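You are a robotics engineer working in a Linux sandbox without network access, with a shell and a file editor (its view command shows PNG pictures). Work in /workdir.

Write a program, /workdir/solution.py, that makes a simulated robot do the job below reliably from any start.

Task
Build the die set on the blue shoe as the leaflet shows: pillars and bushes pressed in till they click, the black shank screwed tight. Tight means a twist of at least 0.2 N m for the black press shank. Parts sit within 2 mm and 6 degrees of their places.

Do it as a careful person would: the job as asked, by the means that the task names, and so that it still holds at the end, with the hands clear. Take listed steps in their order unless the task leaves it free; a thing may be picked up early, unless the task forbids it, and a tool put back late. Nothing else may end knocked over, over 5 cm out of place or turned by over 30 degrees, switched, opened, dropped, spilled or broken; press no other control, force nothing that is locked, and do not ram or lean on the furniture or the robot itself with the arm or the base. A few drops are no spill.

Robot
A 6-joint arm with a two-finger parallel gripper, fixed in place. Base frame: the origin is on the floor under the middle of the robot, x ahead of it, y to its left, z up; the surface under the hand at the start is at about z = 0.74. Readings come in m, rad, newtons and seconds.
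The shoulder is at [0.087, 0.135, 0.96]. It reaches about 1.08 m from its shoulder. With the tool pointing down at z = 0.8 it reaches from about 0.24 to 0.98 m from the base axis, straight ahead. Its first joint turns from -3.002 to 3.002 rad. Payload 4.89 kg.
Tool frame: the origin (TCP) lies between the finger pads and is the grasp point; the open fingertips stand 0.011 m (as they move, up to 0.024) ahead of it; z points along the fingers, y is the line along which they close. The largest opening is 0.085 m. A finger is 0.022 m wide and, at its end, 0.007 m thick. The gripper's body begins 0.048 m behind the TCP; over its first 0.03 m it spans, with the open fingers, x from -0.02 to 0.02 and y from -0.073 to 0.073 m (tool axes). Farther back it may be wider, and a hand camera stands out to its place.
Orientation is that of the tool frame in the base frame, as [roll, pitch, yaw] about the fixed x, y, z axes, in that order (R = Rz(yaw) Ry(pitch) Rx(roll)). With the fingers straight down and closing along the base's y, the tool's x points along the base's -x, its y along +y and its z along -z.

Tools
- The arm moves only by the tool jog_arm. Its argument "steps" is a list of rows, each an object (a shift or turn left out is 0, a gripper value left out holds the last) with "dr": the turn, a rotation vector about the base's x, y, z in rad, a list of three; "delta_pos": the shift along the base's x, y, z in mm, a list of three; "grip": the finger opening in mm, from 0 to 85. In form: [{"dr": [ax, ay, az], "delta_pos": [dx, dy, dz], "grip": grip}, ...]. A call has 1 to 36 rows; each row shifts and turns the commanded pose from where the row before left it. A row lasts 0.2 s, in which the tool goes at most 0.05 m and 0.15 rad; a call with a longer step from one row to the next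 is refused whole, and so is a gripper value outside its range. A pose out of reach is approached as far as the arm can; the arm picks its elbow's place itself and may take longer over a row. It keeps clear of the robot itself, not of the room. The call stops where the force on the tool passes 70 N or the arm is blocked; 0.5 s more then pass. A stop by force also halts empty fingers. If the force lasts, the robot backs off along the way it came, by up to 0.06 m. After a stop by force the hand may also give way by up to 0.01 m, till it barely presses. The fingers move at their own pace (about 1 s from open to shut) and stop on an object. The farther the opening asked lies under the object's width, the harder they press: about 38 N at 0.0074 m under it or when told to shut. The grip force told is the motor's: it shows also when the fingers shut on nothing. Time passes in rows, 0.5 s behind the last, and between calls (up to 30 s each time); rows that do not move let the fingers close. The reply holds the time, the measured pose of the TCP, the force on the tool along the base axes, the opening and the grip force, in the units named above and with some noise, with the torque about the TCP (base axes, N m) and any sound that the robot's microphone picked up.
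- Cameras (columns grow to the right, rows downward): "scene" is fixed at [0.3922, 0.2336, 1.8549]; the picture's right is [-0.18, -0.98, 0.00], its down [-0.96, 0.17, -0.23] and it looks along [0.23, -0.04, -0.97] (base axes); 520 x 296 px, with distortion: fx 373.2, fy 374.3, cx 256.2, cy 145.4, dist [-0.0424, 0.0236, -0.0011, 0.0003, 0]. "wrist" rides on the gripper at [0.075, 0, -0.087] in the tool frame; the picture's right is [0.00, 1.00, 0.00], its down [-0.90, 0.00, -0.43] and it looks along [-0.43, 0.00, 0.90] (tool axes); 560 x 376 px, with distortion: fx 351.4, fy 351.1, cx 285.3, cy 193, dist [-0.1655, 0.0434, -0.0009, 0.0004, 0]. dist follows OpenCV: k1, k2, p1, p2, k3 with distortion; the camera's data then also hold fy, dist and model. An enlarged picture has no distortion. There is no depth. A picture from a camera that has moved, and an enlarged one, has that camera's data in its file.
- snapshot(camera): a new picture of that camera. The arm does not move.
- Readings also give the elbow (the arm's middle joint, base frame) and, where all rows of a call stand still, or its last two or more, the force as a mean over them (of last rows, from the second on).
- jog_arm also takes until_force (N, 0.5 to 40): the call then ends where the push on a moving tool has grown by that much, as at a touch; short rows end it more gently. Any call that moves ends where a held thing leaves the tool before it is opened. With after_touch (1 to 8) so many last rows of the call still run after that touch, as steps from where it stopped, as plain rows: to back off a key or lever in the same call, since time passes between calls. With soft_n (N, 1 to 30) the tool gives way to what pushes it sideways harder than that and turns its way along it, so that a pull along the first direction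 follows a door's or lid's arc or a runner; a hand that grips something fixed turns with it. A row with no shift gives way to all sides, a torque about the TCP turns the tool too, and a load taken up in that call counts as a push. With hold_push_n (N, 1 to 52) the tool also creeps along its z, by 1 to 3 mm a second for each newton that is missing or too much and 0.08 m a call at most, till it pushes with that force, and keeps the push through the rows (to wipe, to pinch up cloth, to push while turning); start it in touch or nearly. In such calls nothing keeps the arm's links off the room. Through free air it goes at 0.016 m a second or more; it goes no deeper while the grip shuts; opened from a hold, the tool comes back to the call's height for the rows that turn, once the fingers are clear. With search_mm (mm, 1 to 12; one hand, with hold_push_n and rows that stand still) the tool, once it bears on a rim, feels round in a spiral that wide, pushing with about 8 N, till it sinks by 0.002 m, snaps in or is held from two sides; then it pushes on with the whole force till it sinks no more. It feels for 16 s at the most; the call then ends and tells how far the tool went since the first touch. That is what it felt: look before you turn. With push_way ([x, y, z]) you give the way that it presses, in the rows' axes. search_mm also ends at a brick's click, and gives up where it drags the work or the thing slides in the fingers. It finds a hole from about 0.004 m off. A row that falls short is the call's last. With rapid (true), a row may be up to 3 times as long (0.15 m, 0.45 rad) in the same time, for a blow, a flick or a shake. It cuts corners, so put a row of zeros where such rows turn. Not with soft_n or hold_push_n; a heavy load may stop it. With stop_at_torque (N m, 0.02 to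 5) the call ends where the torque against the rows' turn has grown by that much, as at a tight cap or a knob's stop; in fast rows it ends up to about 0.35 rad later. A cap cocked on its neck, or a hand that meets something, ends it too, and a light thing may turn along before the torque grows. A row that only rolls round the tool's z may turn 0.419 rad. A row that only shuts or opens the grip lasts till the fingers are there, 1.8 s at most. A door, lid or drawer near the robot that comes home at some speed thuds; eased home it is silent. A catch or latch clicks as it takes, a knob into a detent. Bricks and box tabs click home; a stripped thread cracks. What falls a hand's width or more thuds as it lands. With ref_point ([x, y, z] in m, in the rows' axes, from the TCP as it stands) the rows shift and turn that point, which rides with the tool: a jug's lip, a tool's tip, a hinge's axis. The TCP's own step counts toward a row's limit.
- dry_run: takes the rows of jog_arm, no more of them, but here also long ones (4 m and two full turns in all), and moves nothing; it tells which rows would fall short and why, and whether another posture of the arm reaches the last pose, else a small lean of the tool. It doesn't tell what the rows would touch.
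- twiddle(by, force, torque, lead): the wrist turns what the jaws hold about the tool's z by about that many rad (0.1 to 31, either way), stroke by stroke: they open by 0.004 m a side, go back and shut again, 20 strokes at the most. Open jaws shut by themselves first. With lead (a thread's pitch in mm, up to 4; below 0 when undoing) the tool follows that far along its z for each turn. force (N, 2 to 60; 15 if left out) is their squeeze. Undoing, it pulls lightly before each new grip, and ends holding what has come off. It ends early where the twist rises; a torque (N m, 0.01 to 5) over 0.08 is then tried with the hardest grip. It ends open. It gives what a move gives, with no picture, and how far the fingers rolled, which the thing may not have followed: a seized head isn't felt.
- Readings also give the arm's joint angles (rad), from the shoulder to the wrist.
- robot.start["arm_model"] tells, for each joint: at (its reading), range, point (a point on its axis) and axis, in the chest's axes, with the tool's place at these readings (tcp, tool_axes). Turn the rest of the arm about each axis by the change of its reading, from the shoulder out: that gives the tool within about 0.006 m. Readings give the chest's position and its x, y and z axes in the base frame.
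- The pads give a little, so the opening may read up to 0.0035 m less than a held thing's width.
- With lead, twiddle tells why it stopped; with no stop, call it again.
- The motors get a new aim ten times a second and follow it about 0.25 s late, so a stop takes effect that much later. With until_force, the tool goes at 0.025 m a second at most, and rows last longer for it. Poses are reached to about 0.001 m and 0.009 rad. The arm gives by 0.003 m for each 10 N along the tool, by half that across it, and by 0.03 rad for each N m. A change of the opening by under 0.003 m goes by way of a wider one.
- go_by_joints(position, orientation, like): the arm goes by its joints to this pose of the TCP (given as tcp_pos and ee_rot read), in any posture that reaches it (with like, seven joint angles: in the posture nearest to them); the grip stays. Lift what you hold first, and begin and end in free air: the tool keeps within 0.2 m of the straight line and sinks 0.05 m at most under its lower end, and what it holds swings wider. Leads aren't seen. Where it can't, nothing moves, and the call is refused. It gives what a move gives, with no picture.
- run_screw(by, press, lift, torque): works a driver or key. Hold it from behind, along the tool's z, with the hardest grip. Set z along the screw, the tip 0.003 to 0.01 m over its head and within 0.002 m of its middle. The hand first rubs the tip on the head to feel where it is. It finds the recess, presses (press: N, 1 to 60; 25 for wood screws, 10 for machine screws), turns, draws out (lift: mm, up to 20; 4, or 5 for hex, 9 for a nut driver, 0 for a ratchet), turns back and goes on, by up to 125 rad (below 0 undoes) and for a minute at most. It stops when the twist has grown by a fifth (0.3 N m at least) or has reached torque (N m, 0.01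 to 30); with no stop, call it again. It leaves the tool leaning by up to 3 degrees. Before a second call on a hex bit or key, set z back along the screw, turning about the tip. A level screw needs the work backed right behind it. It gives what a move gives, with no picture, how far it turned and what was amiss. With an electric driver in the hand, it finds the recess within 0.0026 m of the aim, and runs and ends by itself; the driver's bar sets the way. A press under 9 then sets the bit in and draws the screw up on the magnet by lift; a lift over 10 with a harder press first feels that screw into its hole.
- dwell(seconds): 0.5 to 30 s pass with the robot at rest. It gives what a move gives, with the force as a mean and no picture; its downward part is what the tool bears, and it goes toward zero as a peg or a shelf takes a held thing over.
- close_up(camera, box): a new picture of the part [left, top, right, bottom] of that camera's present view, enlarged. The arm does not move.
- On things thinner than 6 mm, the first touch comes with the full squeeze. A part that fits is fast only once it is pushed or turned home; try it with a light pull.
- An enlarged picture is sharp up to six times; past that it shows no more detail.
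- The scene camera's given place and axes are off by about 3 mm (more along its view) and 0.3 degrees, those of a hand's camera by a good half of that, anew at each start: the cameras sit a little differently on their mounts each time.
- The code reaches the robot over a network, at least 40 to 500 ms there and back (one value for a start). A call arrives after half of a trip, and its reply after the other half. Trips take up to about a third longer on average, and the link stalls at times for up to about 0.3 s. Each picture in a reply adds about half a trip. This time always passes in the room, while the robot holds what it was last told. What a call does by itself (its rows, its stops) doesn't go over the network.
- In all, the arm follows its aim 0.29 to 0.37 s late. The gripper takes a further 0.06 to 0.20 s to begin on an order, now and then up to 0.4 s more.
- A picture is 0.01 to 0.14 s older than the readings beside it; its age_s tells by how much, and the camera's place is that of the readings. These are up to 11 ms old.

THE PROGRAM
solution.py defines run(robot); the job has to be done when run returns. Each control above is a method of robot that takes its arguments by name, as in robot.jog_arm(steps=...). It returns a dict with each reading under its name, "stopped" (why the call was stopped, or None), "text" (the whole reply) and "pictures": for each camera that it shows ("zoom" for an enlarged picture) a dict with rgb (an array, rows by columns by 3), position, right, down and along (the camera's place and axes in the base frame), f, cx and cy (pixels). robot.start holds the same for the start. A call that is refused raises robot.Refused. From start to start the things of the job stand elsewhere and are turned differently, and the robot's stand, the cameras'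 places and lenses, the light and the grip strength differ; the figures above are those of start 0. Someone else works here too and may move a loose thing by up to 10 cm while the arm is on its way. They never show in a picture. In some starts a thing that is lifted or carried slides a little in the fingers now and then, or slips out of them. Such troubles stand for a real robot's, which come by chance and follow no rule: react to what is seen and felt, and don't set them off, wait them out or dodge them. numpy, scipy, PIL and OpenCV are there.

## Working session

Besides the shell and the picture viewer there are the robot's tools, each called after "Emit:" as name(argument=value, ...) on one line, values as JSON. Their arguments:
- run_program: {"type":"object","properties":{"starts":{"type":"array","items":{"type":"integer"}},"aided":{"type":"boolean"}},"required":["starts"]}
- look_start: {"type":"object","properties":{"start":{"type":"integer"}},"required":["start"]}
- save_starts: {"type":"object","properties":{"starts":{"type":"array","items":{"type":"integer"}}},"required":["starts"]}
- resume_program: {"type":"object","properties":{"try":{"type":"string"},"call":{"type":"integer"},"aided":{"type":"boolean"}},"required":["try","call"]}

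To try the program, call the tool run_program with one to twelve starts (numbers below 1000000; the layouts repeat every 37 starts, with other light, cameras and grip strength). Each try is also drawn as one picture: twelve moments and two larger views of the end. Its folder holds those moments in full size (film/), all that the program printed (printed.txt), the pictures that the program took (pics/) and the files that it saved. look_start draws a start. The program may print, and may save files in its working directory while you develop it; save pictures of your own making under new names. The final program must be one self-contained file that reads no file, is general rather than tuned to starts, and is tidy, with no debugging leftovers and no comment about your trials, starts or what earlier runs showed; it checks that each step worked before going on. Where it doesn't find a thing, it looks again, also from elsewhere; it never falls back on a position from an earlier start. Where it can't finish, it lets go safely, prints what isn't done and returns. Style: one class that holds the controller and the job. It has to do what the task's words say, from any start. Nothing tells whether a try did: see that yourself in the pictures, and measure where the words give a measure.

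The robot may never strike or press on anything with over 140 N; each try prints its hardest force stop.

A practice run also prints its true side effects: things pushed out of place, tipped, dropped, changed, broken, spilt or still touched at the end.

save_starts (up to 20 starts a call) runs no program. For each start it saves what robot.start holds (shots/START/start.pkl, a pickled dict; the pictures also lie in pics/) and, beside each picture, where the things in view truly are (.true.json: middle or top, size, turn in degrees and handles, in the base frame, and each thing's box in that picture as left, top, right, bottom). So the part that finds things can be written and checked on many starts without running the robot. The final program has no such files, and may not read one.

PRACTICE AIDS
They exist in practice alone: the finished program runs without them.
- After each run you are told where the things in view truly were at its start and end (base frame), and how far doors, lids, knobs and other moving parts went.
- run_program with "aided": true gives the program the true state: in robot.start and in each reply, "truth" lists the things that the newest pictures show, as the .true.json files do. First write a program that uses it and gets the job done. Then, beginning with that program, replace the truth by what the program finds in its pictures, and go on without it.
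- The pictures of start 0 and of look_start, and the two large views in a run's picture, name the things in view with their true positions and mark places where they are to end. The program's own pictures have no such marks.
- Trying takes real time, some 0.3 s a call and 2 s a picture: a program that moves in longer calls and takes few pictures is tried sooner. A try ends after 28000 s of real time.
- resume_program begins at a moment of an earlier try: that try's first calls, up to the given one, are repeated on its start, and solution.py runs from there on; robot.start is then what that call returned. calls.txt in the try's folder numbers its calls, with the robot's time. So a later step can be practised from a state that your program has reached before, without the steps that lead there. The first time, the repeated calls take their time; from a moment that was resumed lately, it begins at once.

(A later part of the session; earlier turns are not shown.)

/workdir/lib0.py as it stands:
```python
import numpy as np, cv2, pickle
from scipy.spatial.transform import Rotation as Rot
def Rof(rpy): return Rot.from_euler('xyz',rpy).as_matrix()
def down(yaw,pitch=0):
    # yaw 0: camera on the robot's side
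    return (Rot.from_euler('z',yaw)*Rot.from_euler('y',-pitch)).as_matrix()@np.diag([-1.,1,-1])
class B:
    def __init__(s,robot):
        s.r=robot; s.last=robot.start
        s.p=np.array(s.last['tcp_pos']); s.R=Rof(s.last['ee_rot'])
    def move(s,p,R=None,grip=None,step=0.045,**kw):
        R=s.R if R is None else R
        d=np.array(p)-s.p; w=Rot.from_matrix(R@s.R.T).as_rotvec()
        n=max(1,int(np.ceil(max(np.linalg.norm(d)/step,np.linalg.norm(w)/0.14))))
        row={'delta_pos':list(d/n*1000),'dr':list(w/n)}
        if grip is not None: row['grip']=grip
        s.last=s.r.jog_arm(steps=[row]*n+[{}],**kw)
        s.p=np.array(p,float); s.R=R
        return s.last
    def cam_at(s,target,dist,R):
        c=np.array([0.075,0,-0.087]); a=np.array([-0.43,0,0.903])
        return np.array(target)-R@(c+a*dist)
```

Emit:
run_program(starts=[7], aided=true)

```text
start 7: the program ran to its end; ended at 5 s after 14 calls; force stops 0; side effects: none; picture: runs/003_start7/film.png
truly, at the start (base frame, m): blue die shoe middle [0.744, 0.039, 0.751], turned -88.0 degrees; steel dowel middle [0.787, 0.254, 0.772], turned -76.0 degrees; steel dowel middle [0.798, 0.212, 0.772], turned -76.0 degrees; black die plate middle [0.885, -0.04, 0.747], turned -17.0 degrees; brass stripper plate middle [0.603, 0.104, 0.746], turned 130.0 degrees; aluminium top shoe middle [0.702, -0.162, 0.749], turned 100.0 degrees; round die insert middle [0.815, -0.323, 0.747], turned -169.0 degrees; green die spring middle [0.887, 0.242, 0.765], turned 81.0 degrees; headed punch middle [0.939, -0.116, 0.765], turned 7.0 degrees; round die insert middle [0.75, -0.468, 0.747], turned 61.0 degrees; green die spring middle [0.836, 0.532, 0.765], turned 63.0 degrees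; headed punch middle [0.827, -0.378, 0.765], turned -83.0 degrees; guide pillar middle [0.764, 0.344, 0.806], turned -76.0 degrees; guide pillar middle [0.776, 0.299, 0.806], turned -76.0 degrees; bronze guide bush middle [0.958, -0.379, 0.753], turned -113.0 degrees; bronze guide bush middle [0.913, -0.162, 0.753], turned 97.0 degrees
truly, at the end (base frame, m): blue die shoe middle [0.744, 0.039, 0.751], turned -88.0 degrees; steel dowel middle [0.787, 0.254, 0.772], turned -76.0 degrees; steel dowel middle [0.798, 0.212, 0.772], turned -76.0 degrees; black die plate middle [0.885, -0.04, 0.747], turned -17.0 degrees; brass stripper plate middle [0.603, 0.104, 0.746], turned 130.0 degrees; aluminium top shoe middle [0.702, -0.162, 0.749], turned 100.0 degrees; round die insert middle [0.815, -0.323, 0.747], turned -169.0 degrees; green die spring middle [0.887, 0.242, 0.765], turned 81.0 degrees; headed punch middle [0.939, -0.116, 0.765], turned 7.0 degrees; round die insert middle [0.75, -0.468, 0.747], turned 61.0 degrees; green die spring middle [0.836, 0.532, 0.765], turned 63.0 degrees; headed punch middle [0.827, -0.378, 0.765], turned -83.0 degrees; guide pillar middle [0.764, 0.344, 0.806], turned -76.0 degrees; guide pillar middle [0.776, 0.299, 0.806], turned -76.0 degrees; bronze guide bush middle [0.958, -0.379, 0.753], turned -113.0 degrees; bronze guide bush middle [0.913, -0.162, 0.753], turned 97.0 degrees
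clock: 1.8
tcp_pos: [0.7186, 0.15, 1.0289]
ee_rot: [3.14, 0.496, 3.138]
force: [0.1, -0.2, -0.1]
moment: [-0.01, 0.01, 0.02]
opening: 0.0853
grip_force: 0.1
joint angles: [0.028, 0.26, 0.0, 1.777, 2.532, 1.583, 0.028]
elbow: [0.1669, 0.0088, 1.3728]
joints allow a turn about the tool's z of: [2.967, -2.967]
chest position: [-0.0002, 0.0001, 0.9601]
chest axes: [[1.0, 0.0, 0.0], [0.0, 1.0, 0.0], [0.0, 0.0, 1.0]]
dict_keys([])
```

```bash
cd /workdir; cat > mos.py <<'E'
import cv2,sys,glob,numpy as np
def mos(files,cols,out,scale=1.0,rot=False,label=True):
    ims=[]
    for f in files:
        im=cv2.imread(f) if isinstance(f,str) else f
        if rot: im=im[::-1,::-1].copy()
        if scale!=1: im=cv2.resize(im,None,fx=scale,fy=scale,interpolation=cv2.INTER_CUBIC if scale>1 else cv2.INTER_AREA)
        if label and isinstance(f,str): cv2.putText(im,f.split('/')[-1][:-4],(4,16),0,0.5,(0,0,255),1)
        ims.append(im)
    h=max(i.shape[0] for i in ims); w=max(i.shape[1] for i in ims)
    rows=(len(ims)+cols-1)//cols
    M=np.zeros((rows*h,cols*w,3),np.uint8)
    for k,i in enumerate(ims): M[k//cols*h:k//cols*h+i.shape[0],k%cols*w:k%cols*w+i.shape[1]]=i
    cv2.imwrite(out,M)
if __name__=='__main__':
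    mos(sys.argv[4:],int(sys.argv[2]),sys.argv[1],float(sys.argv[3]))
E
ls runs/003*/pics | head; python3 mos.py v/a.png 4 0.8 runs/003*/pics/00[1-9]*.png runs/003*/pics/01*.png
```

```text
000_scene.json
000_scene.png
000_wrist.json
000_wrist.png
002_wrist.json
002_wrist.png
003_zoom.json
003_zoom.png
004_zoom.json
004_zoom.png
```

View /workdir/v/a.png

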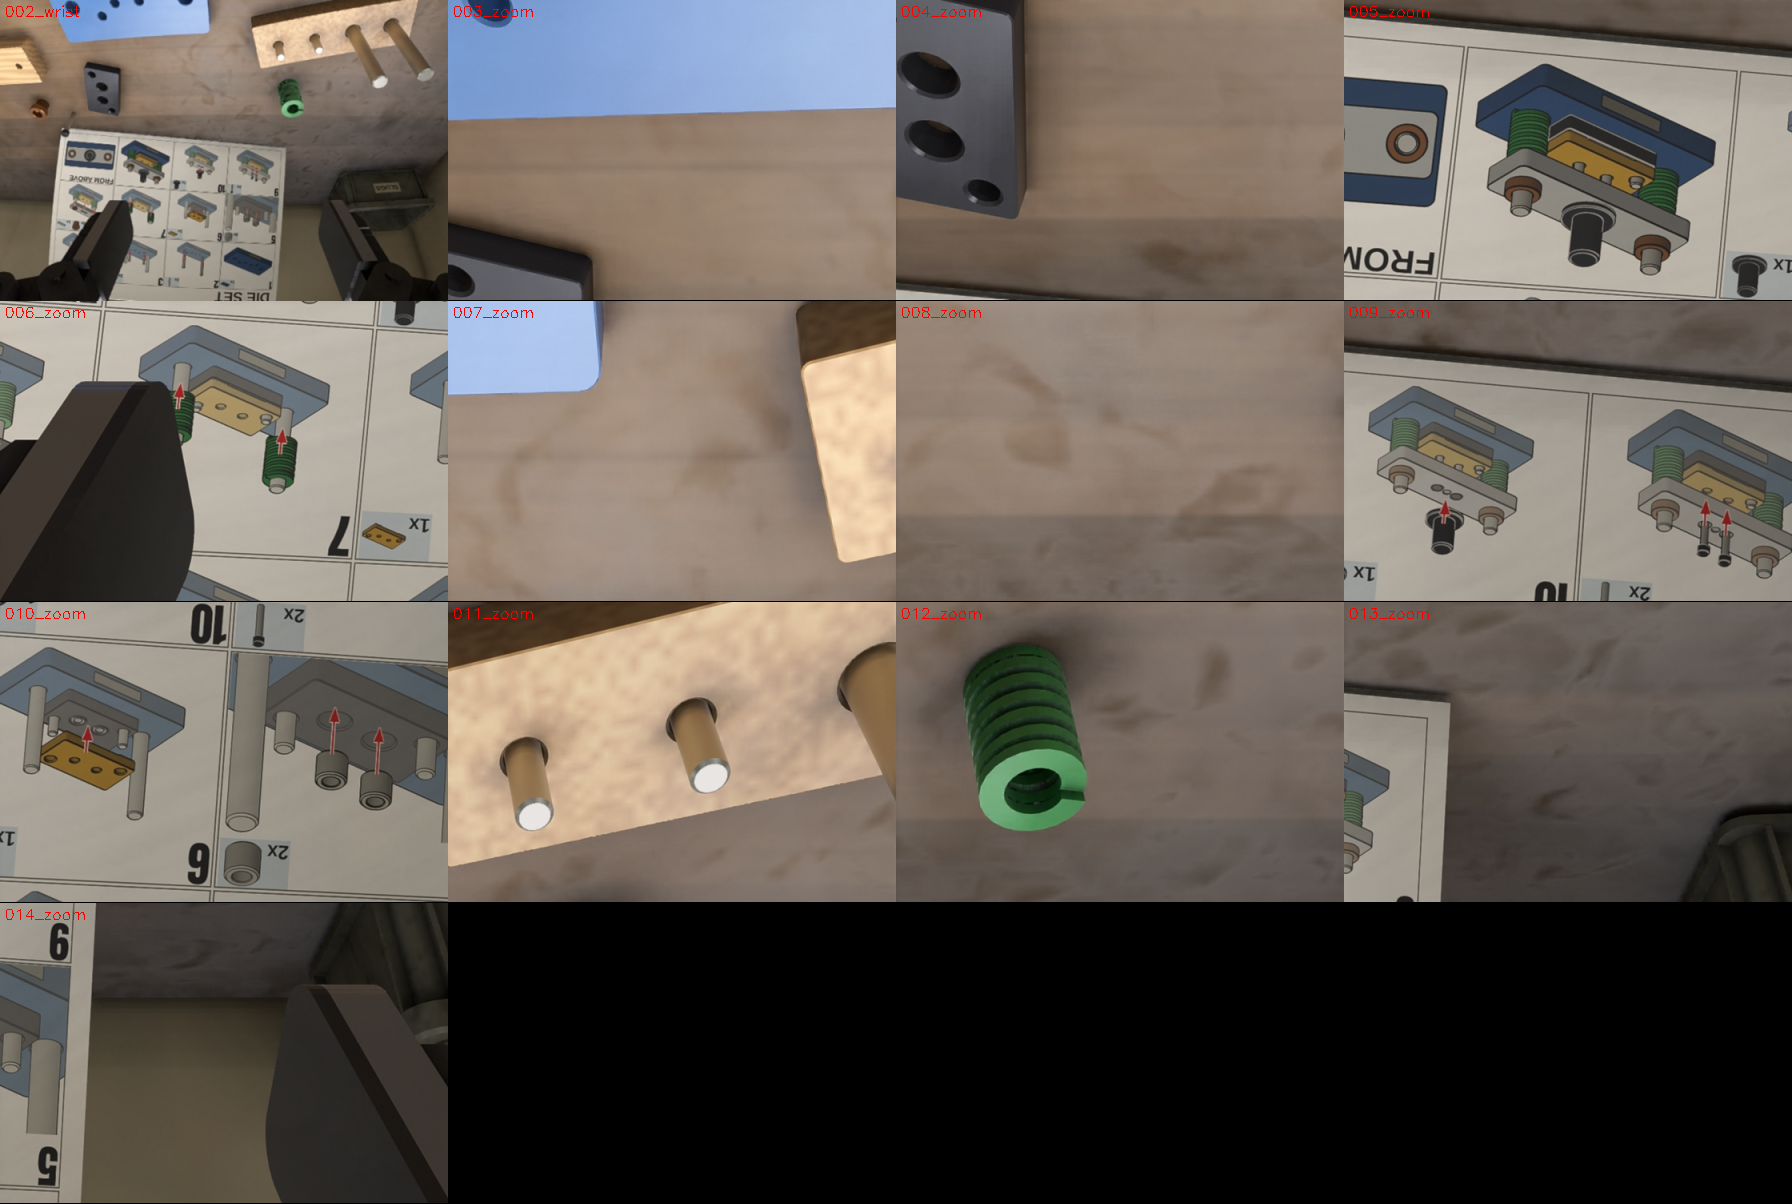

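```bash
cd /workdir; cat >> lib0.py <<'E'
def proj(pic,P):
    P=np.atleast_2d(P)-pic['position']
    x=P@pic['right']/(P@pic['along']); y=P@pic['down']/(P@pic['along'])
    if 'dist' in pic:
        k1,k2,p1,p2,k3=pic['dist']; r2=x*x+y*y; g=1+k1*r2+k2*r2*r2+k3*r2**3
        x,y=x*g+2*p1*x*y+p2*(r2+2*x*x), y*g+p1*(r2+2*y*y)+2*p2*x*y
    return np.c_[pic['cx']+pic['f']*x,pic['cy']+pic.get('fy',pic['f'])*y]
def back(pic,uv,z):
    K=np.array([[pic['f'],0,pic['cx']],[0,pic.get('fy',pic['f']),pic['cy']],[0,0,1]])
    n=cv2.undistortPoints(np.array(uv,float).reshape(-1,1,2),K,np.array(pic.get('dist',np.zeros(5)),float)).reshape(-1,2)
    d=n[:,:1]*pic['right']+n[:,1:]*pic['down']+pic['along']
    return pic['position']+d*((z-pic['position'][2])/d[:,2:])
E
cat lib0.py > solution.py; cat >> solution.py <<'E'
def run(robot):
    b=B(robot)
    T={}
    for t in robot.start['truth']: T.setdefault(t['name'],[]).append(t)
    w=robot.start['pictures']['wrist']
    sh=back(w,[330,262],0.755)[0]; wood=back(w,[216,238],0.765)[0]
    print(sh,wood)
    items=[(T[n][k]['centre'],max(T[n][k]['size'])) for n,k in [('blue die shoe',0),('aluminium top shoe',0),('black die plate',0),('brass stripper plate',0),('bronze guide bush',0),('round die insert',1),('headed punch',0),('green die spring',0)]]
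    items+=[([sh[0],sh[1],0.765],0.06),(wood,0.17),([0.80,0.405,0.79],0.19)]
    for c,size in items:
        for pitch in (-0.444,0.5):
            R=down(0,pitch)
            dist=0.25 if pitch<0 else 0.33
            if size>0.18: dist+=0.08
            p=b.cam_at(c,dist,R)
            b.move([b.p[0],b.p[1],max(b.p[2],0.95)])
            b.move([p[0],p[1],max(p[2],0.95)],R)
            b.move(p)
            h=max(47,351*size*1.3/dist/2*(1.5 if size<0.1 else 0.9))
            robot.close_up(camera='wrist',box=[285-h,193-h*0.67,285+h,193+h*0.67])
E
```

```text
(no output)
```

Emit:
run_program(starts=[0], aided=true)

```text
start 0: the program ran to its end; ended at 147 s after 88 calls; force stops 0; side effects: none; picture: runs/004_start0/film.png
truly, at the start (base frame, m): blue die shoe middle [0.595, 0.167, 0.751], turned -104.0 degrees; steel dowel middle [0.81, 0.384, 0.772], turned -66.0 degrees; steel dowel middle [0.828, 0.344, 0.772], turned -66.0 degrees; black die plate middle [0.756, 0.198, 0.747], turned 11.0 degrees; brass stripper plate middle [0.484, 0.395, 0.746], turned 42.0 degrees; aluminium top shoe middle [0.562, -0.197, 0.749], turned 115.0 degrees; round die insert middle [0.825, -0.078, 0.747], turned -104.0 degrees; green die spring middle [0.444, 0.497, 0.765], turned -54.0 degrees; headed punch middle [0.472, 0.042, 0.765], turned 124.0 degrees; round die insert middle [0.675, -0.21, 0.747], turned -166.0 degrees; green die spring middle [0.572, 0.561, 0.765], turned -50.0 degrees; headed punch middle [0.852, -0.153, 0.765], turned -177.0 degrees; guide pillar middle [0.773, 0.468, 0.806], turned -66.0 degrees; guide pillar middle [0.792, 0.426, 0.806], turned -66.0 degrees; bronze guide bush middle [0.575, 0.024, 0.753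], turned 80.0 degrees; bronze guide bush middle [0.83, -0.296, 0.753], turned 168.0 degrees
truly, at the end (base frame, m): blue die shoe middle [0.595, 0.167, 0.751], turned -104.0 degrees; steel dowel middle [0.81, 0.384, 0.772], turned -66.0 degrees; steel dowel middle [0.828, 0.344, 0.772], turned -66.0 degrees; black die plate middle [0.756, 0.198, 0.747], turned 11.0 degrees; brass stripper plate middle [0.484, 0.395, 0.746], turned 42.0 degrees; aluminium top shoe middle [0.562, -0.197, 0.749], turned 115.0 degrees; round die insert middle [0.825, -0.078, 0.747], turned -104.0 degrees; green die spring middle [0.444, 0.497, 0.765], turned -54.0 degrees; headed punch middle [0.472, 0.042, 0.765], turned 124.0 degrees; round die insert middle [0.675, -0.21, 0.747], turned -166.0 degrees; green die spring middle [0.572, 0.561, 0.765], turned -50.0 degrees; headed punch middle [0.852, -0.153, 0.765], turned -177.0 degrees; guide pillar middle [0.773, 0.468, 0.806], turned -66.0 degrees; guide pillar middle [0.792, 0.426, 0.806], turned -66.0 degrees; bronze guide bush middle [0.575, 0.024, 0.753], turned 80.0 degrees; bronze guide bush middle [0.83, -0.296, 0.753], turned 168.0 degrees
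[0.75806738 0.08806344 0.755     ] [ 0.71666557 -0.04695837  0.765     ]
```

```bash
cd /workdir; F=(runs/004*/pics/*zoom.png); python3 mos.py v/a.png 3 1 ${F[@]:0:12}; python3 mos.py v/b.png 3 1 ${F[@]:12:12}
```

```text
(no output)
```

View /workdir/v/a.png

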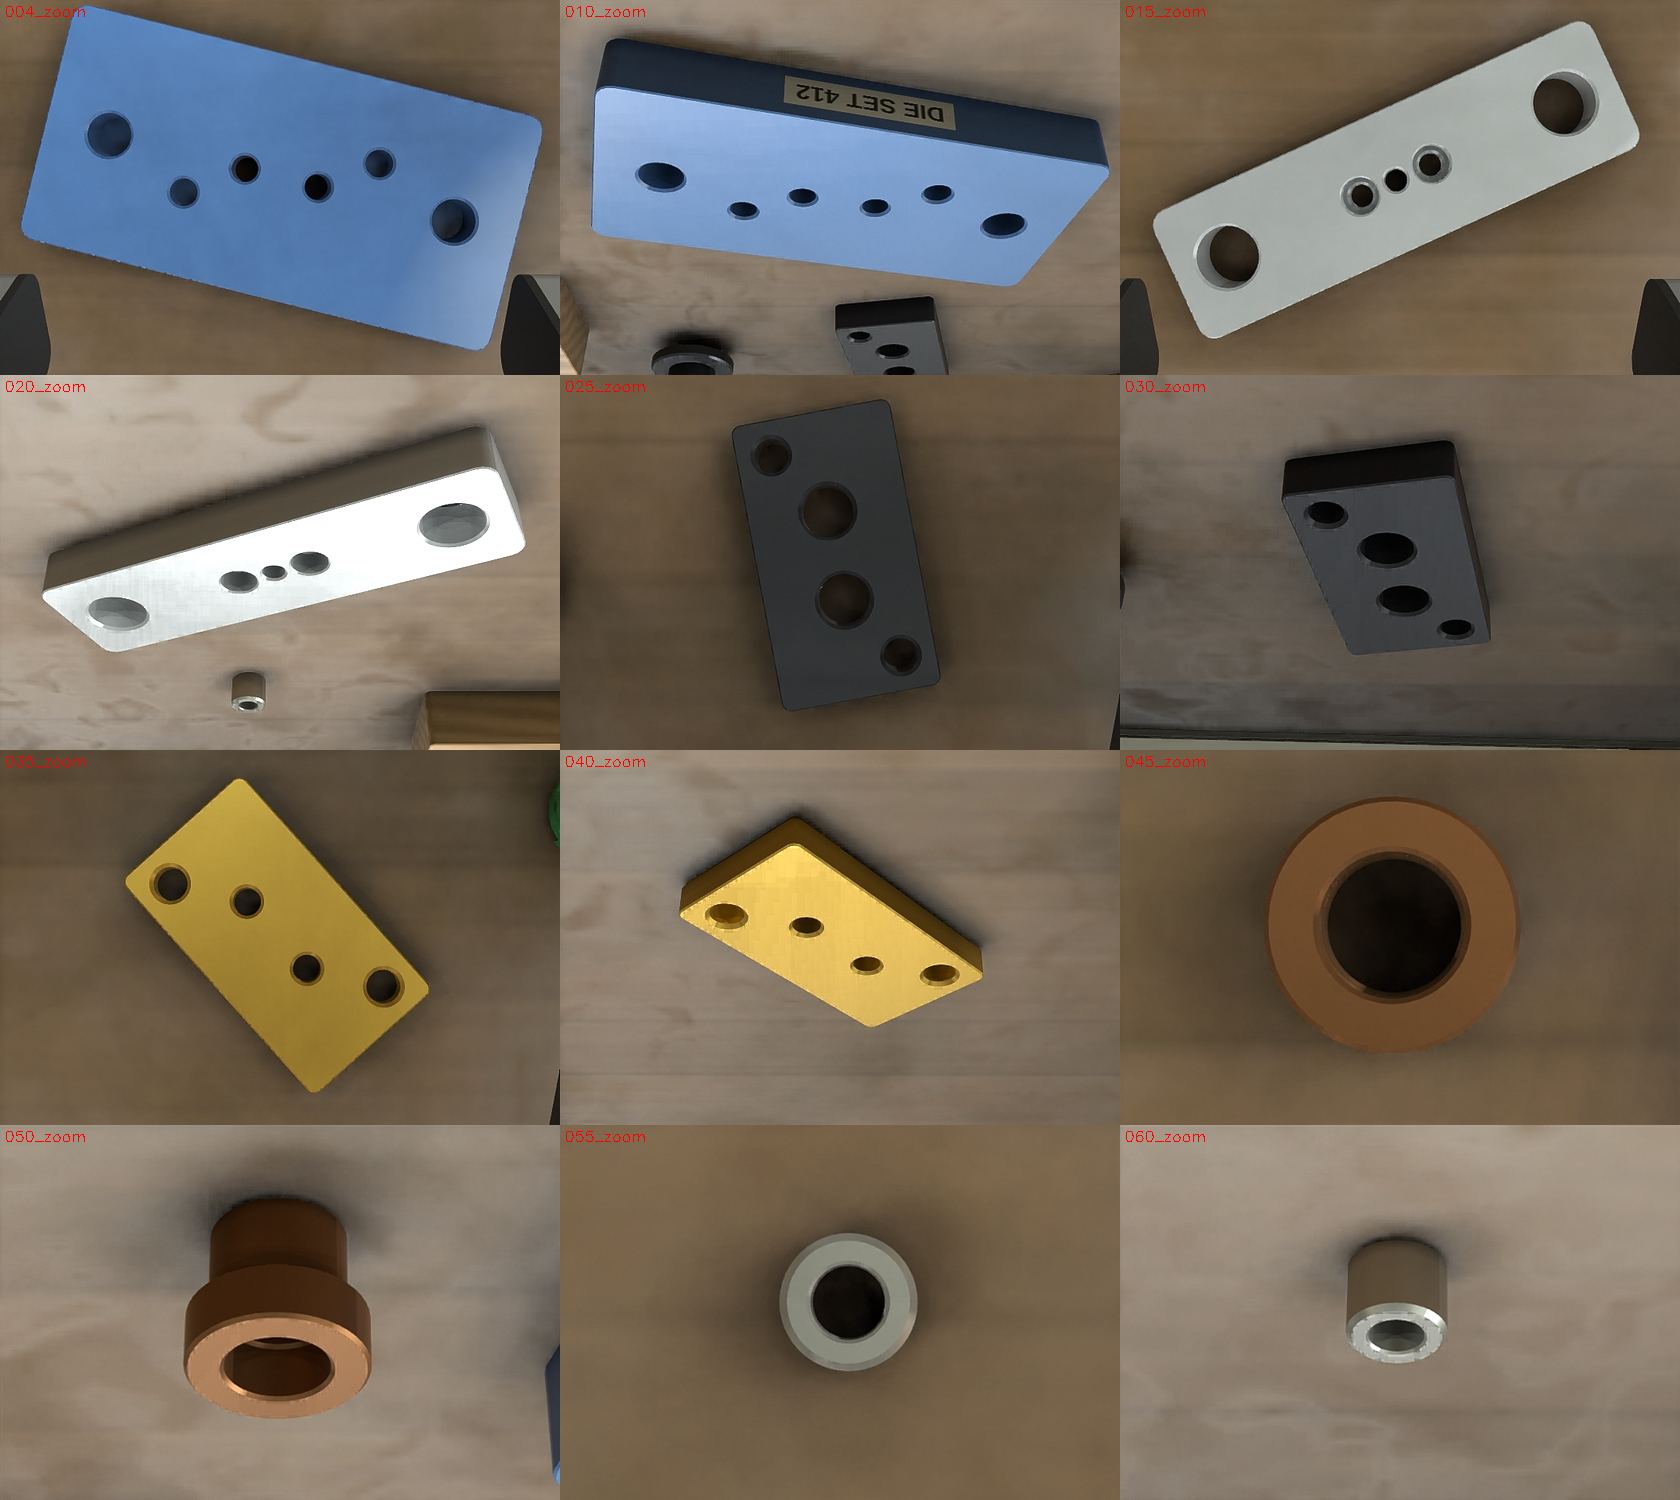

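View /workdir/v/b.png

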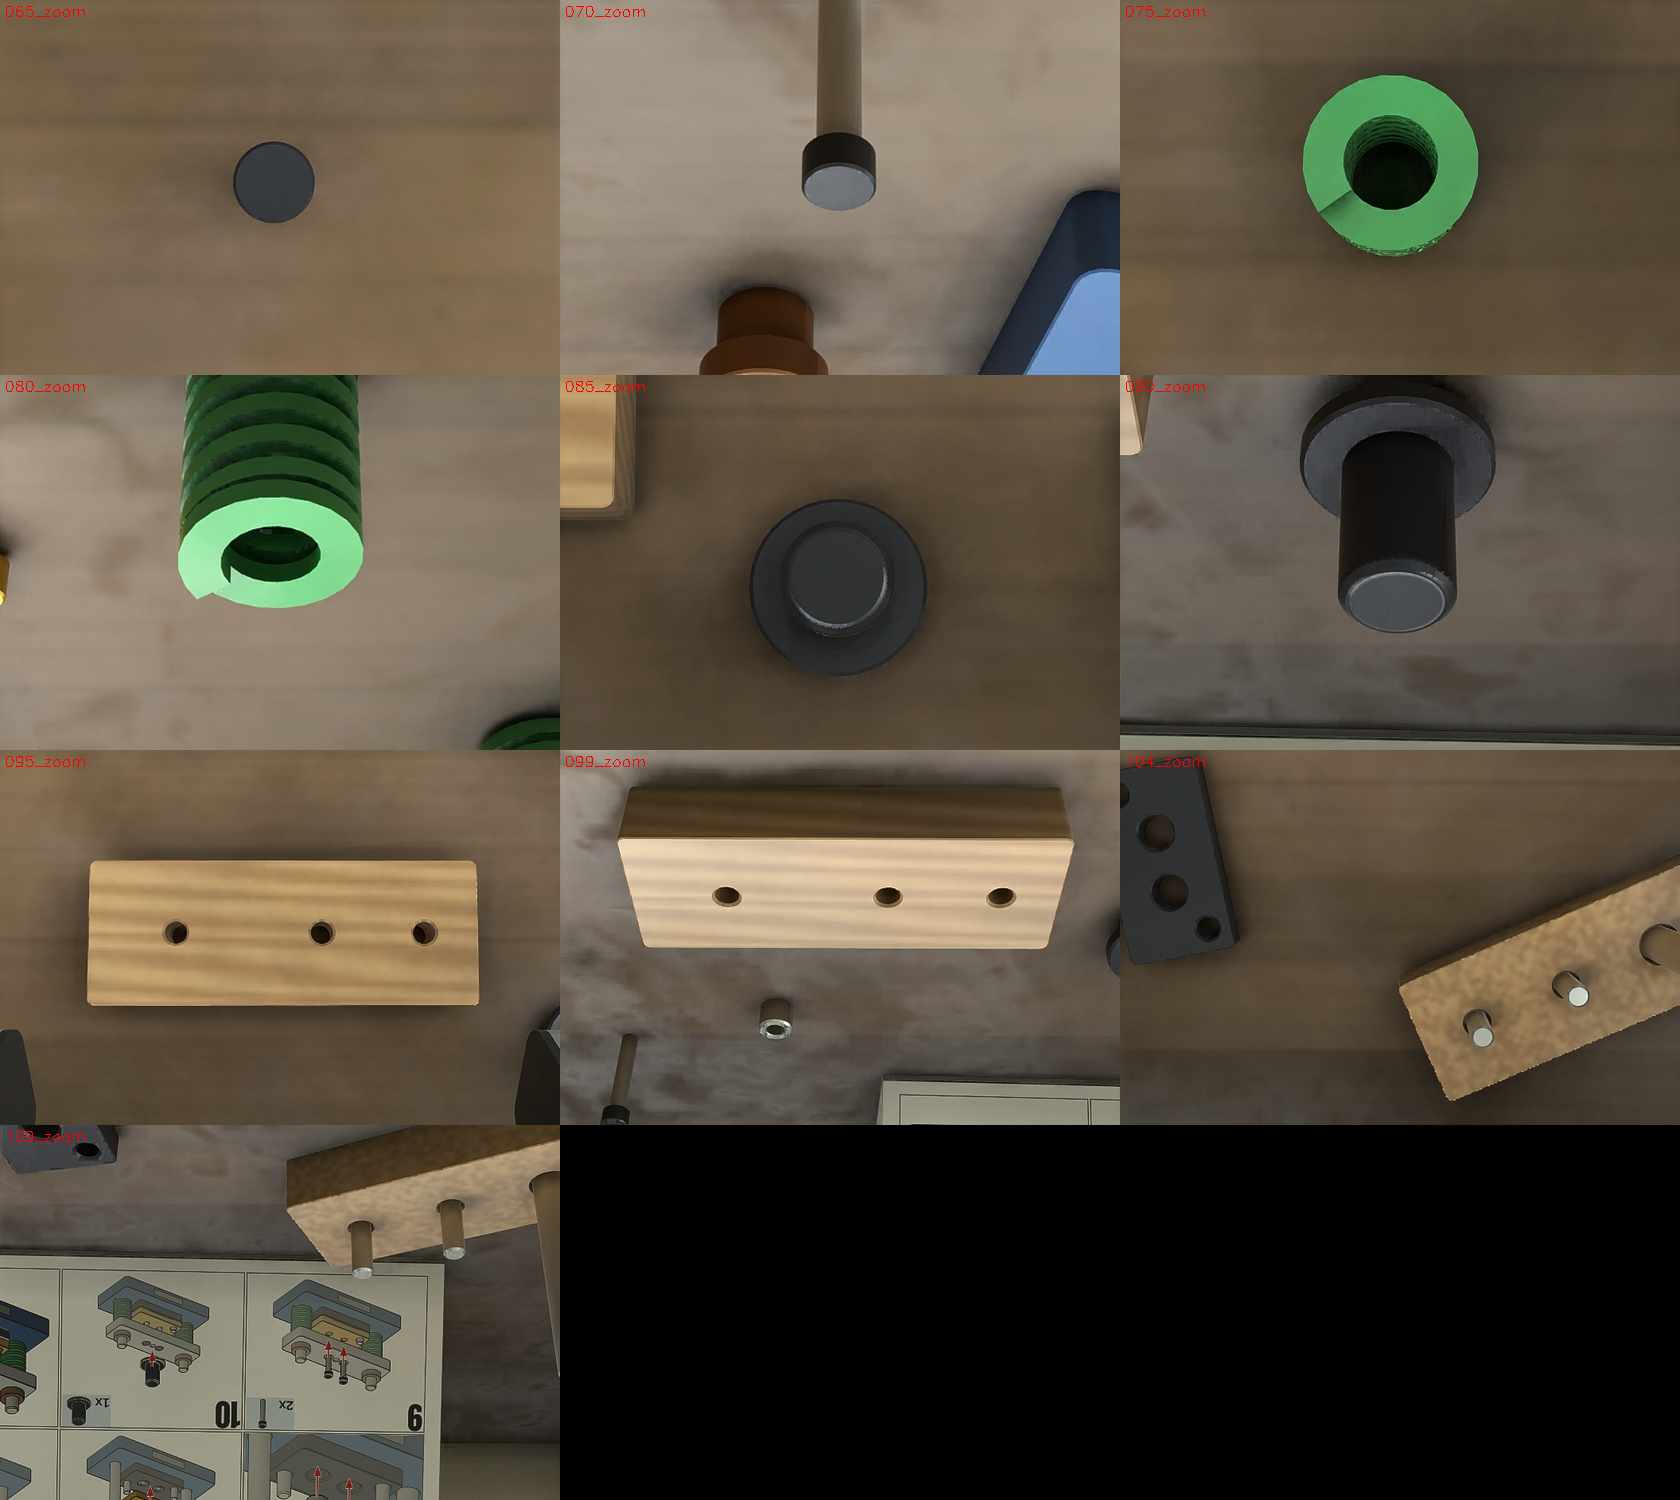

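```bash
cd /workdir; cat > dev.py <<'E'
import json,cv2,numpy as np,glob,pickle
from lib0 import *
def load(f):
    p=json.load(open(f[:-4]+'.json')); p={k:(np.array(v) if isinstance(v,list) else v) for k,v in p.items()}
    p['rgb']=cv2.imread(f)[:,:,::-1].copy(); return p
def rect(pic,c,yaw,z,w,h,res):
    u=(np.arange(int(w/res))-(int(w/res)-1)/2)*res; v=-(np.arange(int(h/res))-(int(h/res)-1)/2)*res
    U,V=np.meshgrid(u,v); cs,sn=np.cos(yaw),np.sin(yaw)
    P=np.c_[(c[0]+cs*U-sn*V).ravel(),(c[1]+sn*U+cs*V).ravel(),np.full(U.size,z)]
    q=proj(pic,P).reshape(*U.shape,2).astype(np.float32)
    return cv2.remap(pic['rgb'],q[...,0],q[...,1],cv2.INTER_CUBIC)
E
python3 - <<'E'
from dev import *
import collections
D=collections.defaultdict(list)
for i in range(20):
    t=json.load(open(f'shots/{i}/pics/000_scene.true.json'))['things']
    for x in t: D[x['name']].append(x['centre']+[x['yaw']]+x['size']+[x['tilt']])
    sh=[x for x in t if x['name']=='blue die shoe'][0]
    print(i,len(t),sh['centre'],sh['yaw'],end=' | ')
print()
for k,v in D.items():
    v=np.array(v); r=np.hypot(v[:,0]-0.06,v[:,1])
    print(k,len(v),v.min(0),v.max(0),'r %.2f %.2f'%(r.min(),r.max()))
d='runs/004_start0/pics/'
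ims=[]
for n,c,y,z in [('004',(0.595,0.167),-104,0.762),('015',(0.562,-0.197),115,0.758),('025',(0.756,0.198),11,0.754),('035',(0.484,0.395),42,0.752)]:
    im=rect(load(d+n+'_zoom.png'),c,np.radians(y),z,0.19,0.06,0.000125)[:,:,::-1].copy()
    im=(255*(im/255)**0.7).astype(np.uint8)
    for k in range(-9,10): cv2.line(im,(760+k*80,0),(760+k*80,12),(0,0,255),1)
    ims.append(im[40:-40])
cv2.imwrite('v/a.png',np.vstack(ims))
E
```

```text
0 16 [0.595, 0.167, 0.751] -104.0 | 1 15 [0.863, -0.061, 0.751] 87.0 | 2 15 [0.653, -0.056, 0.751] -9.0 | 3 16 [0.665, 0.127, 0.751] 179.0 | 4 16 [0.617, -0.081, 0.751] 177.0 | 5 16 [0.647, -0.066, 0.751] 23.0 | 6 16 [0.582, 0.063, 0.751] -21.0 | 7 16 [0.744, 0.039, 0.751] -88.0 | 8 16 [0.762, 0.075, 0.751] -175.0 | 9 16 [0.666, 0.105, 0.751] -9.0 | 10 16 [0.659, 0.036, 0.751] 112.0 | 11 16 [0.676, -0.055, 0.751] -58.0 | 12 16 [0.832, -0.054, 0.751] 26.0 | 13 16 [0.697, 0.007, 0.751] 42.0 | 14 15 [0.683, -0.081, 0.751] 163.0 | 15 15 [0.661, -0.033, 0.751] -7.0 | 16 13 [0.684, 0.045, 0.751] 35.0 | 17 16 [0.733, 0.041, 0.751] -82.0 | 18 16 [0.817, 0.037, 0.751] -124.0 | 19 16 [0.651, -0.024, 0.751] 59.0 | 
blue die shoe 20 [ 5.82e-01 -8.10e-02  7.51e-01 -1.75e+02  1.80e-01  9.00e-02  2.20e-02
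  0.00e+00] [8.63e-01 1.67e-01 7.51e-01 1.79e+02 1.80e-01 9.00e-02 2.20e-02 0.00e+00] r 0.53 0.81
steel dowel 27 [ 6.90e-01  2.00e-03  7.72e-01 -1.22e+02  1.00e-02  1.00e-02  4.40e-02
  0.00e+00] [ 9.43e-01  3.84e-01  7.72e-01 -6.60e+01  1.00e-02  1.00e-02  4.40e-02
  0.00e+00] r 0.66 0.88
black die plate 20 [ 5.25e-01 -1.75e-01  7.47e-01 -1.73e+02  9.00e-02  5.00e-02  1.40e-02
  0.00e+00] [9.45e-01 5.03e-01 7.47e-01 1.67e+02 9.00e-02 5.00e-02 1.40e-02 0.00e+00] r 0.49 0.92
brass stripper plate 20 [ 4.84e-01 -2.27e-01  7.46e-01 -1.41e+02  9.00e-02  5.00e-02  1.20e-02
  0.00e+00] [1.014e+00 5.130e-01 7.460e-01 1.300e+02 9.000e-02 5.000e-02 1.200e-02
 0.000e+00] r 0.52 1.00
aluminium top shoe 20 [ 5.62e-01 -4.42e-01  7.49e-01 -1.76e+02  1.72e-01  5.00e-02  1.80e-02
  0.00e+00] [7.93e-01 1.00e-02 7.49e-01 1.66e+02 1.72e-01 5.00e-02 1.80e-02 0.00e+00] r 0.54 0.86
round die insert 40 [ 5.01e-01 -5.80e-01  7.47e-01 -1.75e+02  1.60e-02  1.60e-02  1.40e-02
  0.00e+00] [ 9.22e-01 -2.80e-02  7.47e-01  1.67e+02  1.60e-02  1.60e-02  1.40e-02
  0.00e+00] r 0.54 0.99
green die spring 39 [ 4.39e-01  6.00e-02  7.65e-01 -1.74e+02  3.10e-02  3.10e-02  5.00e-02
  0.00e+00] [9.64e-01 5.61e-01 7.65e-01 1.66e+02 3.10e-02 3.10e-02 5.00e-02 0.00e+00] r 0.43 1.00
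headed punch 37 [ 4.72e-01 -5.45e-01  7.65e-01 -1.78e+02  1.30e-02  1.30e-02  5.00e-02
  0.00e+00] [9.72e-01 2.21e-01 7.65e-01 1.70e+02 1.30e-02 1.30e-02 5.00e-02 0.00e+00] r 0.41 1.01
guide pillar 39 [ 6.89e-01  9.10e-02  8.06e-01 -1.22e+02  1.60e-02  1.60e-02  1.12e-01
  0.00e+00] [ 9.31e-01  4.68e-01  8.06e-01 -6.60e+01  1.60e-02  1.60e-02  1.12e-01
  0.00e+00] r 0.68 0.91
bronze guide bush 40 [ 4.86e-01 -5.74e-01  7.53e-01 -1.78e+02  2.80e-02  2.80e-02  2.60e-02
  0.00e+00] [1.004e+00 2.400e-02 7.530e-01 1.780e+02 2.800e-02 2.800e-02 2.600e-02
 0.000e+00] r 0.45 1.03
black press shank 10 [ 5.88e-01 -6.19e-01  7.66e-01 -1.63e+02  4.40e-02  4.40e-02  5.30e-02
  0.00e+00] [ 9.77e-01 -3.10e-02  7.84e-01  1.56e+02  4.40e-02  4.40e-02  5.30e-02
  0.00e+00] r 0.62 0.99
inner ring 1 [ 6.77e-01 -5.35e-01  7.56e-01 -9.00e+01  3.70e-02  3.70e-02  3.30e-02
  0.00e+00] [ 6.77e-01 -5.35e-01  7.56e-01 -9.00e+01  3.70e-02  3.70e-02  3.30e-02
  0.00e+00] r 0.82 0.82
```

View /workdir/v/a.png

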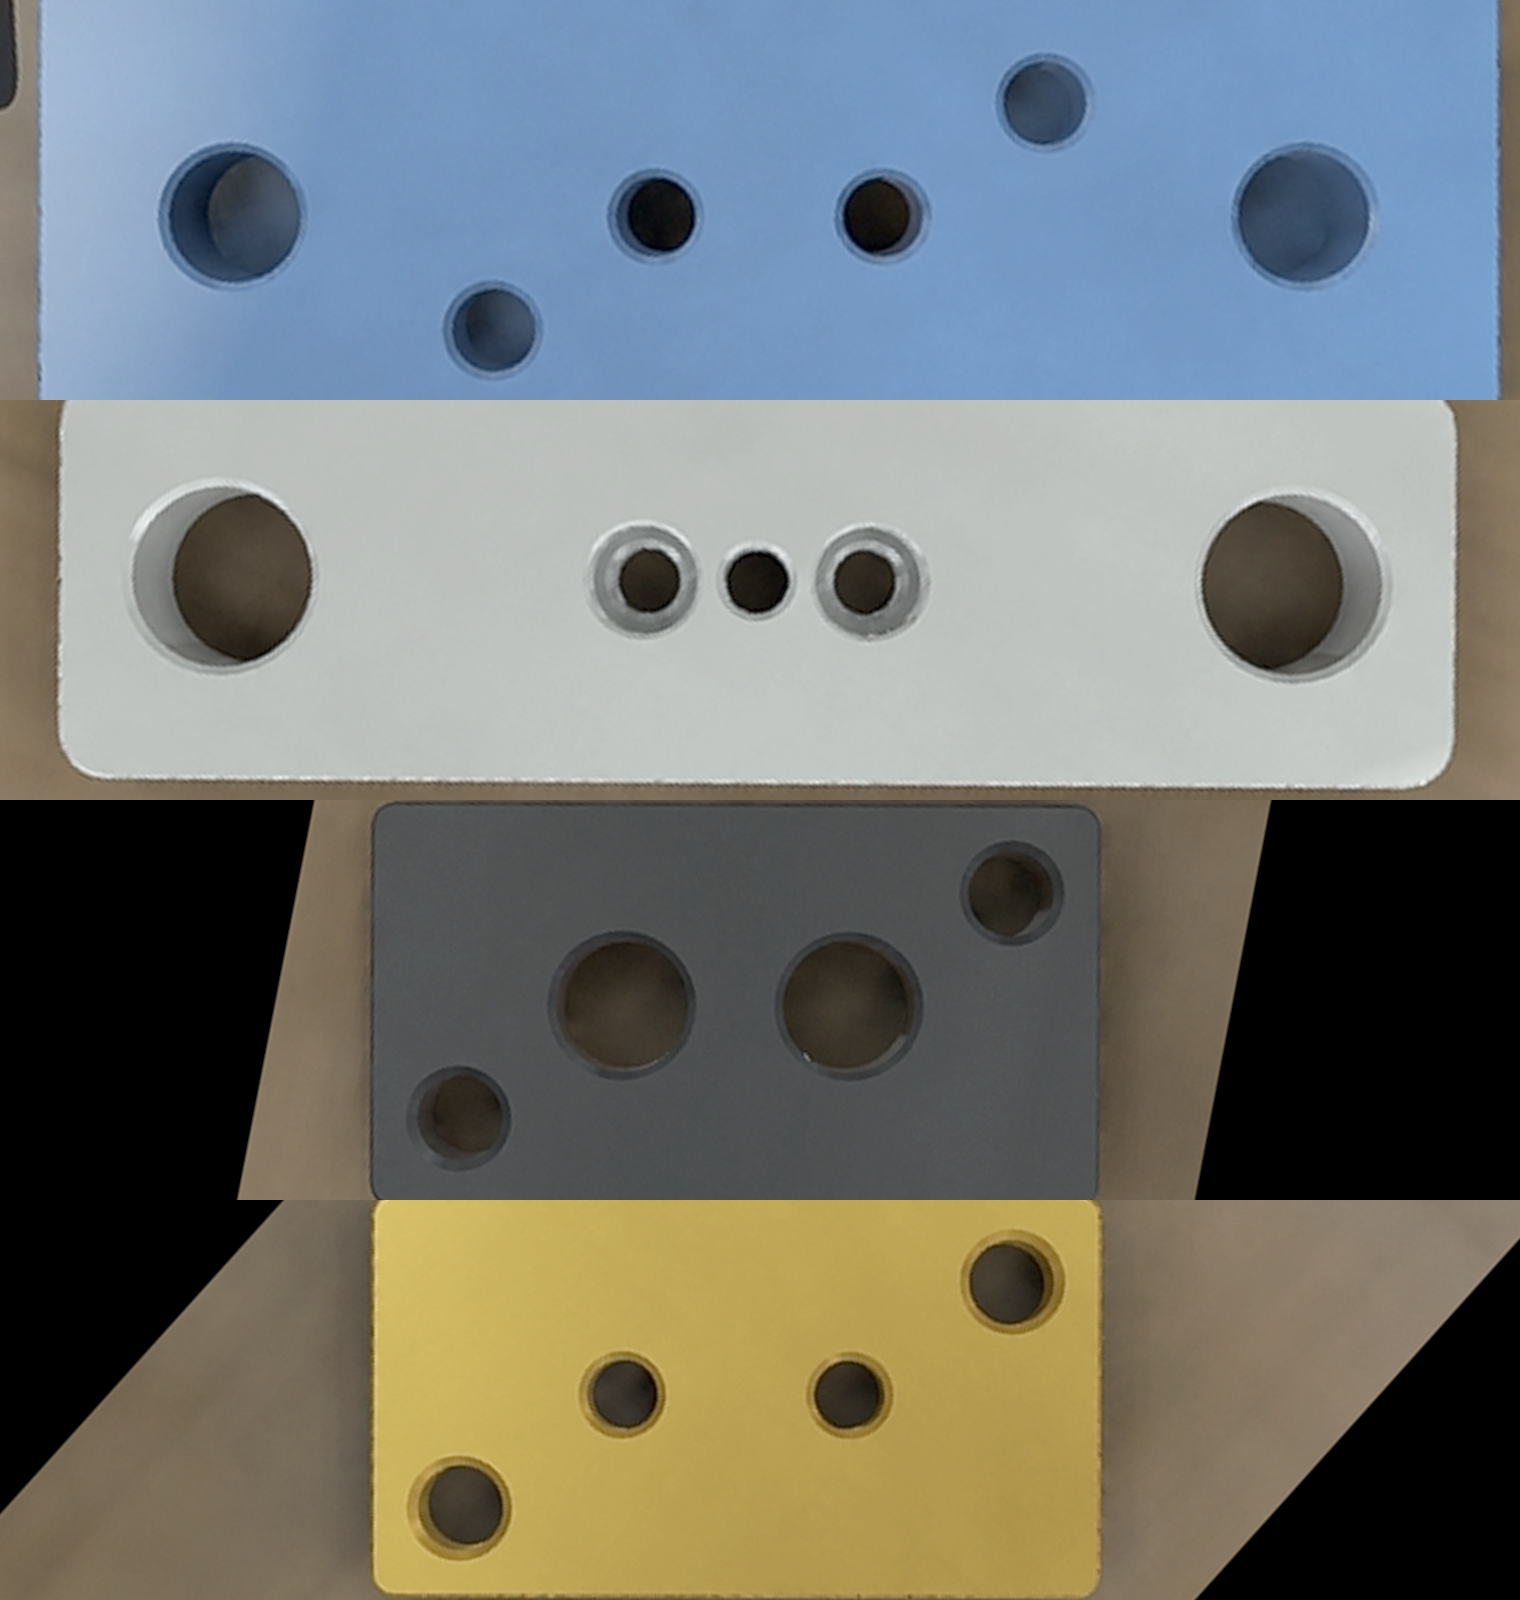

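```bash
cd /workdir; python3 - <<'E'
from dev import *
for i in range(20):
    s=pickle.load(open(f'shots/{i}/start.pkl','rb'))
    m=s['arm_model']
    t=json.load(open(f'shots/{i}/pics/000_scene.true.json'))['things']
    t2=json.load(open(f'shots/{i}/pics/000_wrist.true.json'))['things']
    al={(x['name'],tuple(x['centre'])) for x in t+t2}
    c=np.array(s['chest position'])+m['point'][0]
    far=[(n.split()[-1],round(float(np.hypot(p[0]-c[0],p[1]-c[1])),2)) for n,p in al if np.hypot(p[0]-c[0],p[1]-c[1])>0.9]
    print(i,s['chest position'],m['point'][0],len(al),[p for n,p in al if 'shank' in n],far, s['pictures']['wrist']['cx'],s['pictures']['wrist']['dist'][0])
E
```

```text
0 [-0.0002, 0.0, 0.9603] [0.06, 0.0, 0.0] 16 [] [] 285.3 -0.1655
1 [0.0, -0.0001, 0.96] [0.06, 0.0, 0.0] 15 [(0.977, -0.076, 0.766)] [('bush', 0.99), ('shank', 0.92), ('spring', 0.97), ('punch', 0.93), ('plate', 0.96)] 285.3 -0.1655
2 [-0.0001, 0.0002, 0.9599] [0.06, 0.0, 0.0] 15 [(0.766, -0.089, 0.766)] [('plate', 1.0), ('bush', 0.9), ('punch', 0.94), ('insert', 0.97)] 285.3 -0.1655
3 [0.0001, 0.0002, 0.96] [0.06, 0.0, 0.0] 16 [] [('plate', 0.92), ('bush', 0.92)] 285.3 -0.1655
4 [0.0001, 0.0001, 0.9599] [0.06, 0.0, 0.0] 16 [] [('punch', 0.9), ('bush', 1.02)] 285.3 -0.1655
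5 [-0.0001, -0.0001, 0.9599] [0.06, 0.0, 0.0] 16 [] [('bush', 0.91)] 285.3 -0.1655
6 [0.0001, 0.0001, 0.96] [0.06, 0.0, 0.0] 16 [(0.738, -0.076, 0.766)] [] 285.3 -0.1655
7 [-0.0002, 0.0001, 0.9601] [0.06, 0.0, 0.0] 16 [] [('bush', 0.97), ('spring', 0.94)] 285.3 -0.1655
8 [0.0, -0.0, 0.9601] [0.06, 0.0, 0.0] 16 [(0.748, -0.07, 0.766)] [] 285.3 -0.1655
9 [-0.0, -0.0001, 0.9599] [0.06, 0.0, 0.0] 16 [(0.793, -0.031, 0.766)] [('spring', 0.91)] 285.3 -0.1655
10 [0.0002, -0.0001, 0.9599] [0.06, 0.0, 0.0] 16 [] [('punch', 0.93), ('bush', 0.92)] 285.3 -0.1655
11 [-0.0, -0.0, 0.96] [0.06, 0.0, 0.0] 16 [] [('spring', 0.9)] 285.3 -0.1655
12 [0.0002, -0.0001, 0.96] [0.06, 0.0, 0.0] 16 [] [('insert', 0.99), ('punch', 1.01), ('bush', 0.91)] 285.3 -0.1655
13 [-0.0, -0.0001, 0.9599] [0.06, 0.0, 0.0] 16 [(0.588, -0.328, 0.784)] [] 285.3 -0.1655
14 [-0.0, 0.0001, 0.9598] [0.06, 0.0, 0.0] 15 [(0.836, -0.619, 0.766)] [('insert', 0.94), ('shank', 0.99), ('plate', 0.94)] 285.3 -0.1655
15 [0.0, 0.0, 0.9601] [0.06, 0.0, 0.0] 15 [(0.632, -0.445, 0.766)] [('plate', 0.96), ('insert', 0.9), ('bush', 1.03)] 285.3 -0.1655
16 [0.0, 0.0001, 0.9601] [0.06, 0.0, 0.0] 13 [(0.888, -0.18, 0.766)] [('spring', 1.0), ('pillar', 0.91)] 285.3 -0.1655
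17 [-0.0, 0.0001, 0.9602] [0.06, 0.0, 0.0] 16 [(0.834, -0.432, 0.766)] [] 285.3 -0.1655
18 [-0.0, 0.0, 0.96] [0.06, 0.0, 0.0] 16 [] [('bush', 1.0), ('plate', 0.93)] 285.3 -0.1655
19 [-0.0002, -0.0, 0.96] [0.06, 0.0, 0.0] 16 [] [('punch', 1.01)] 285.3 -0.1655
```

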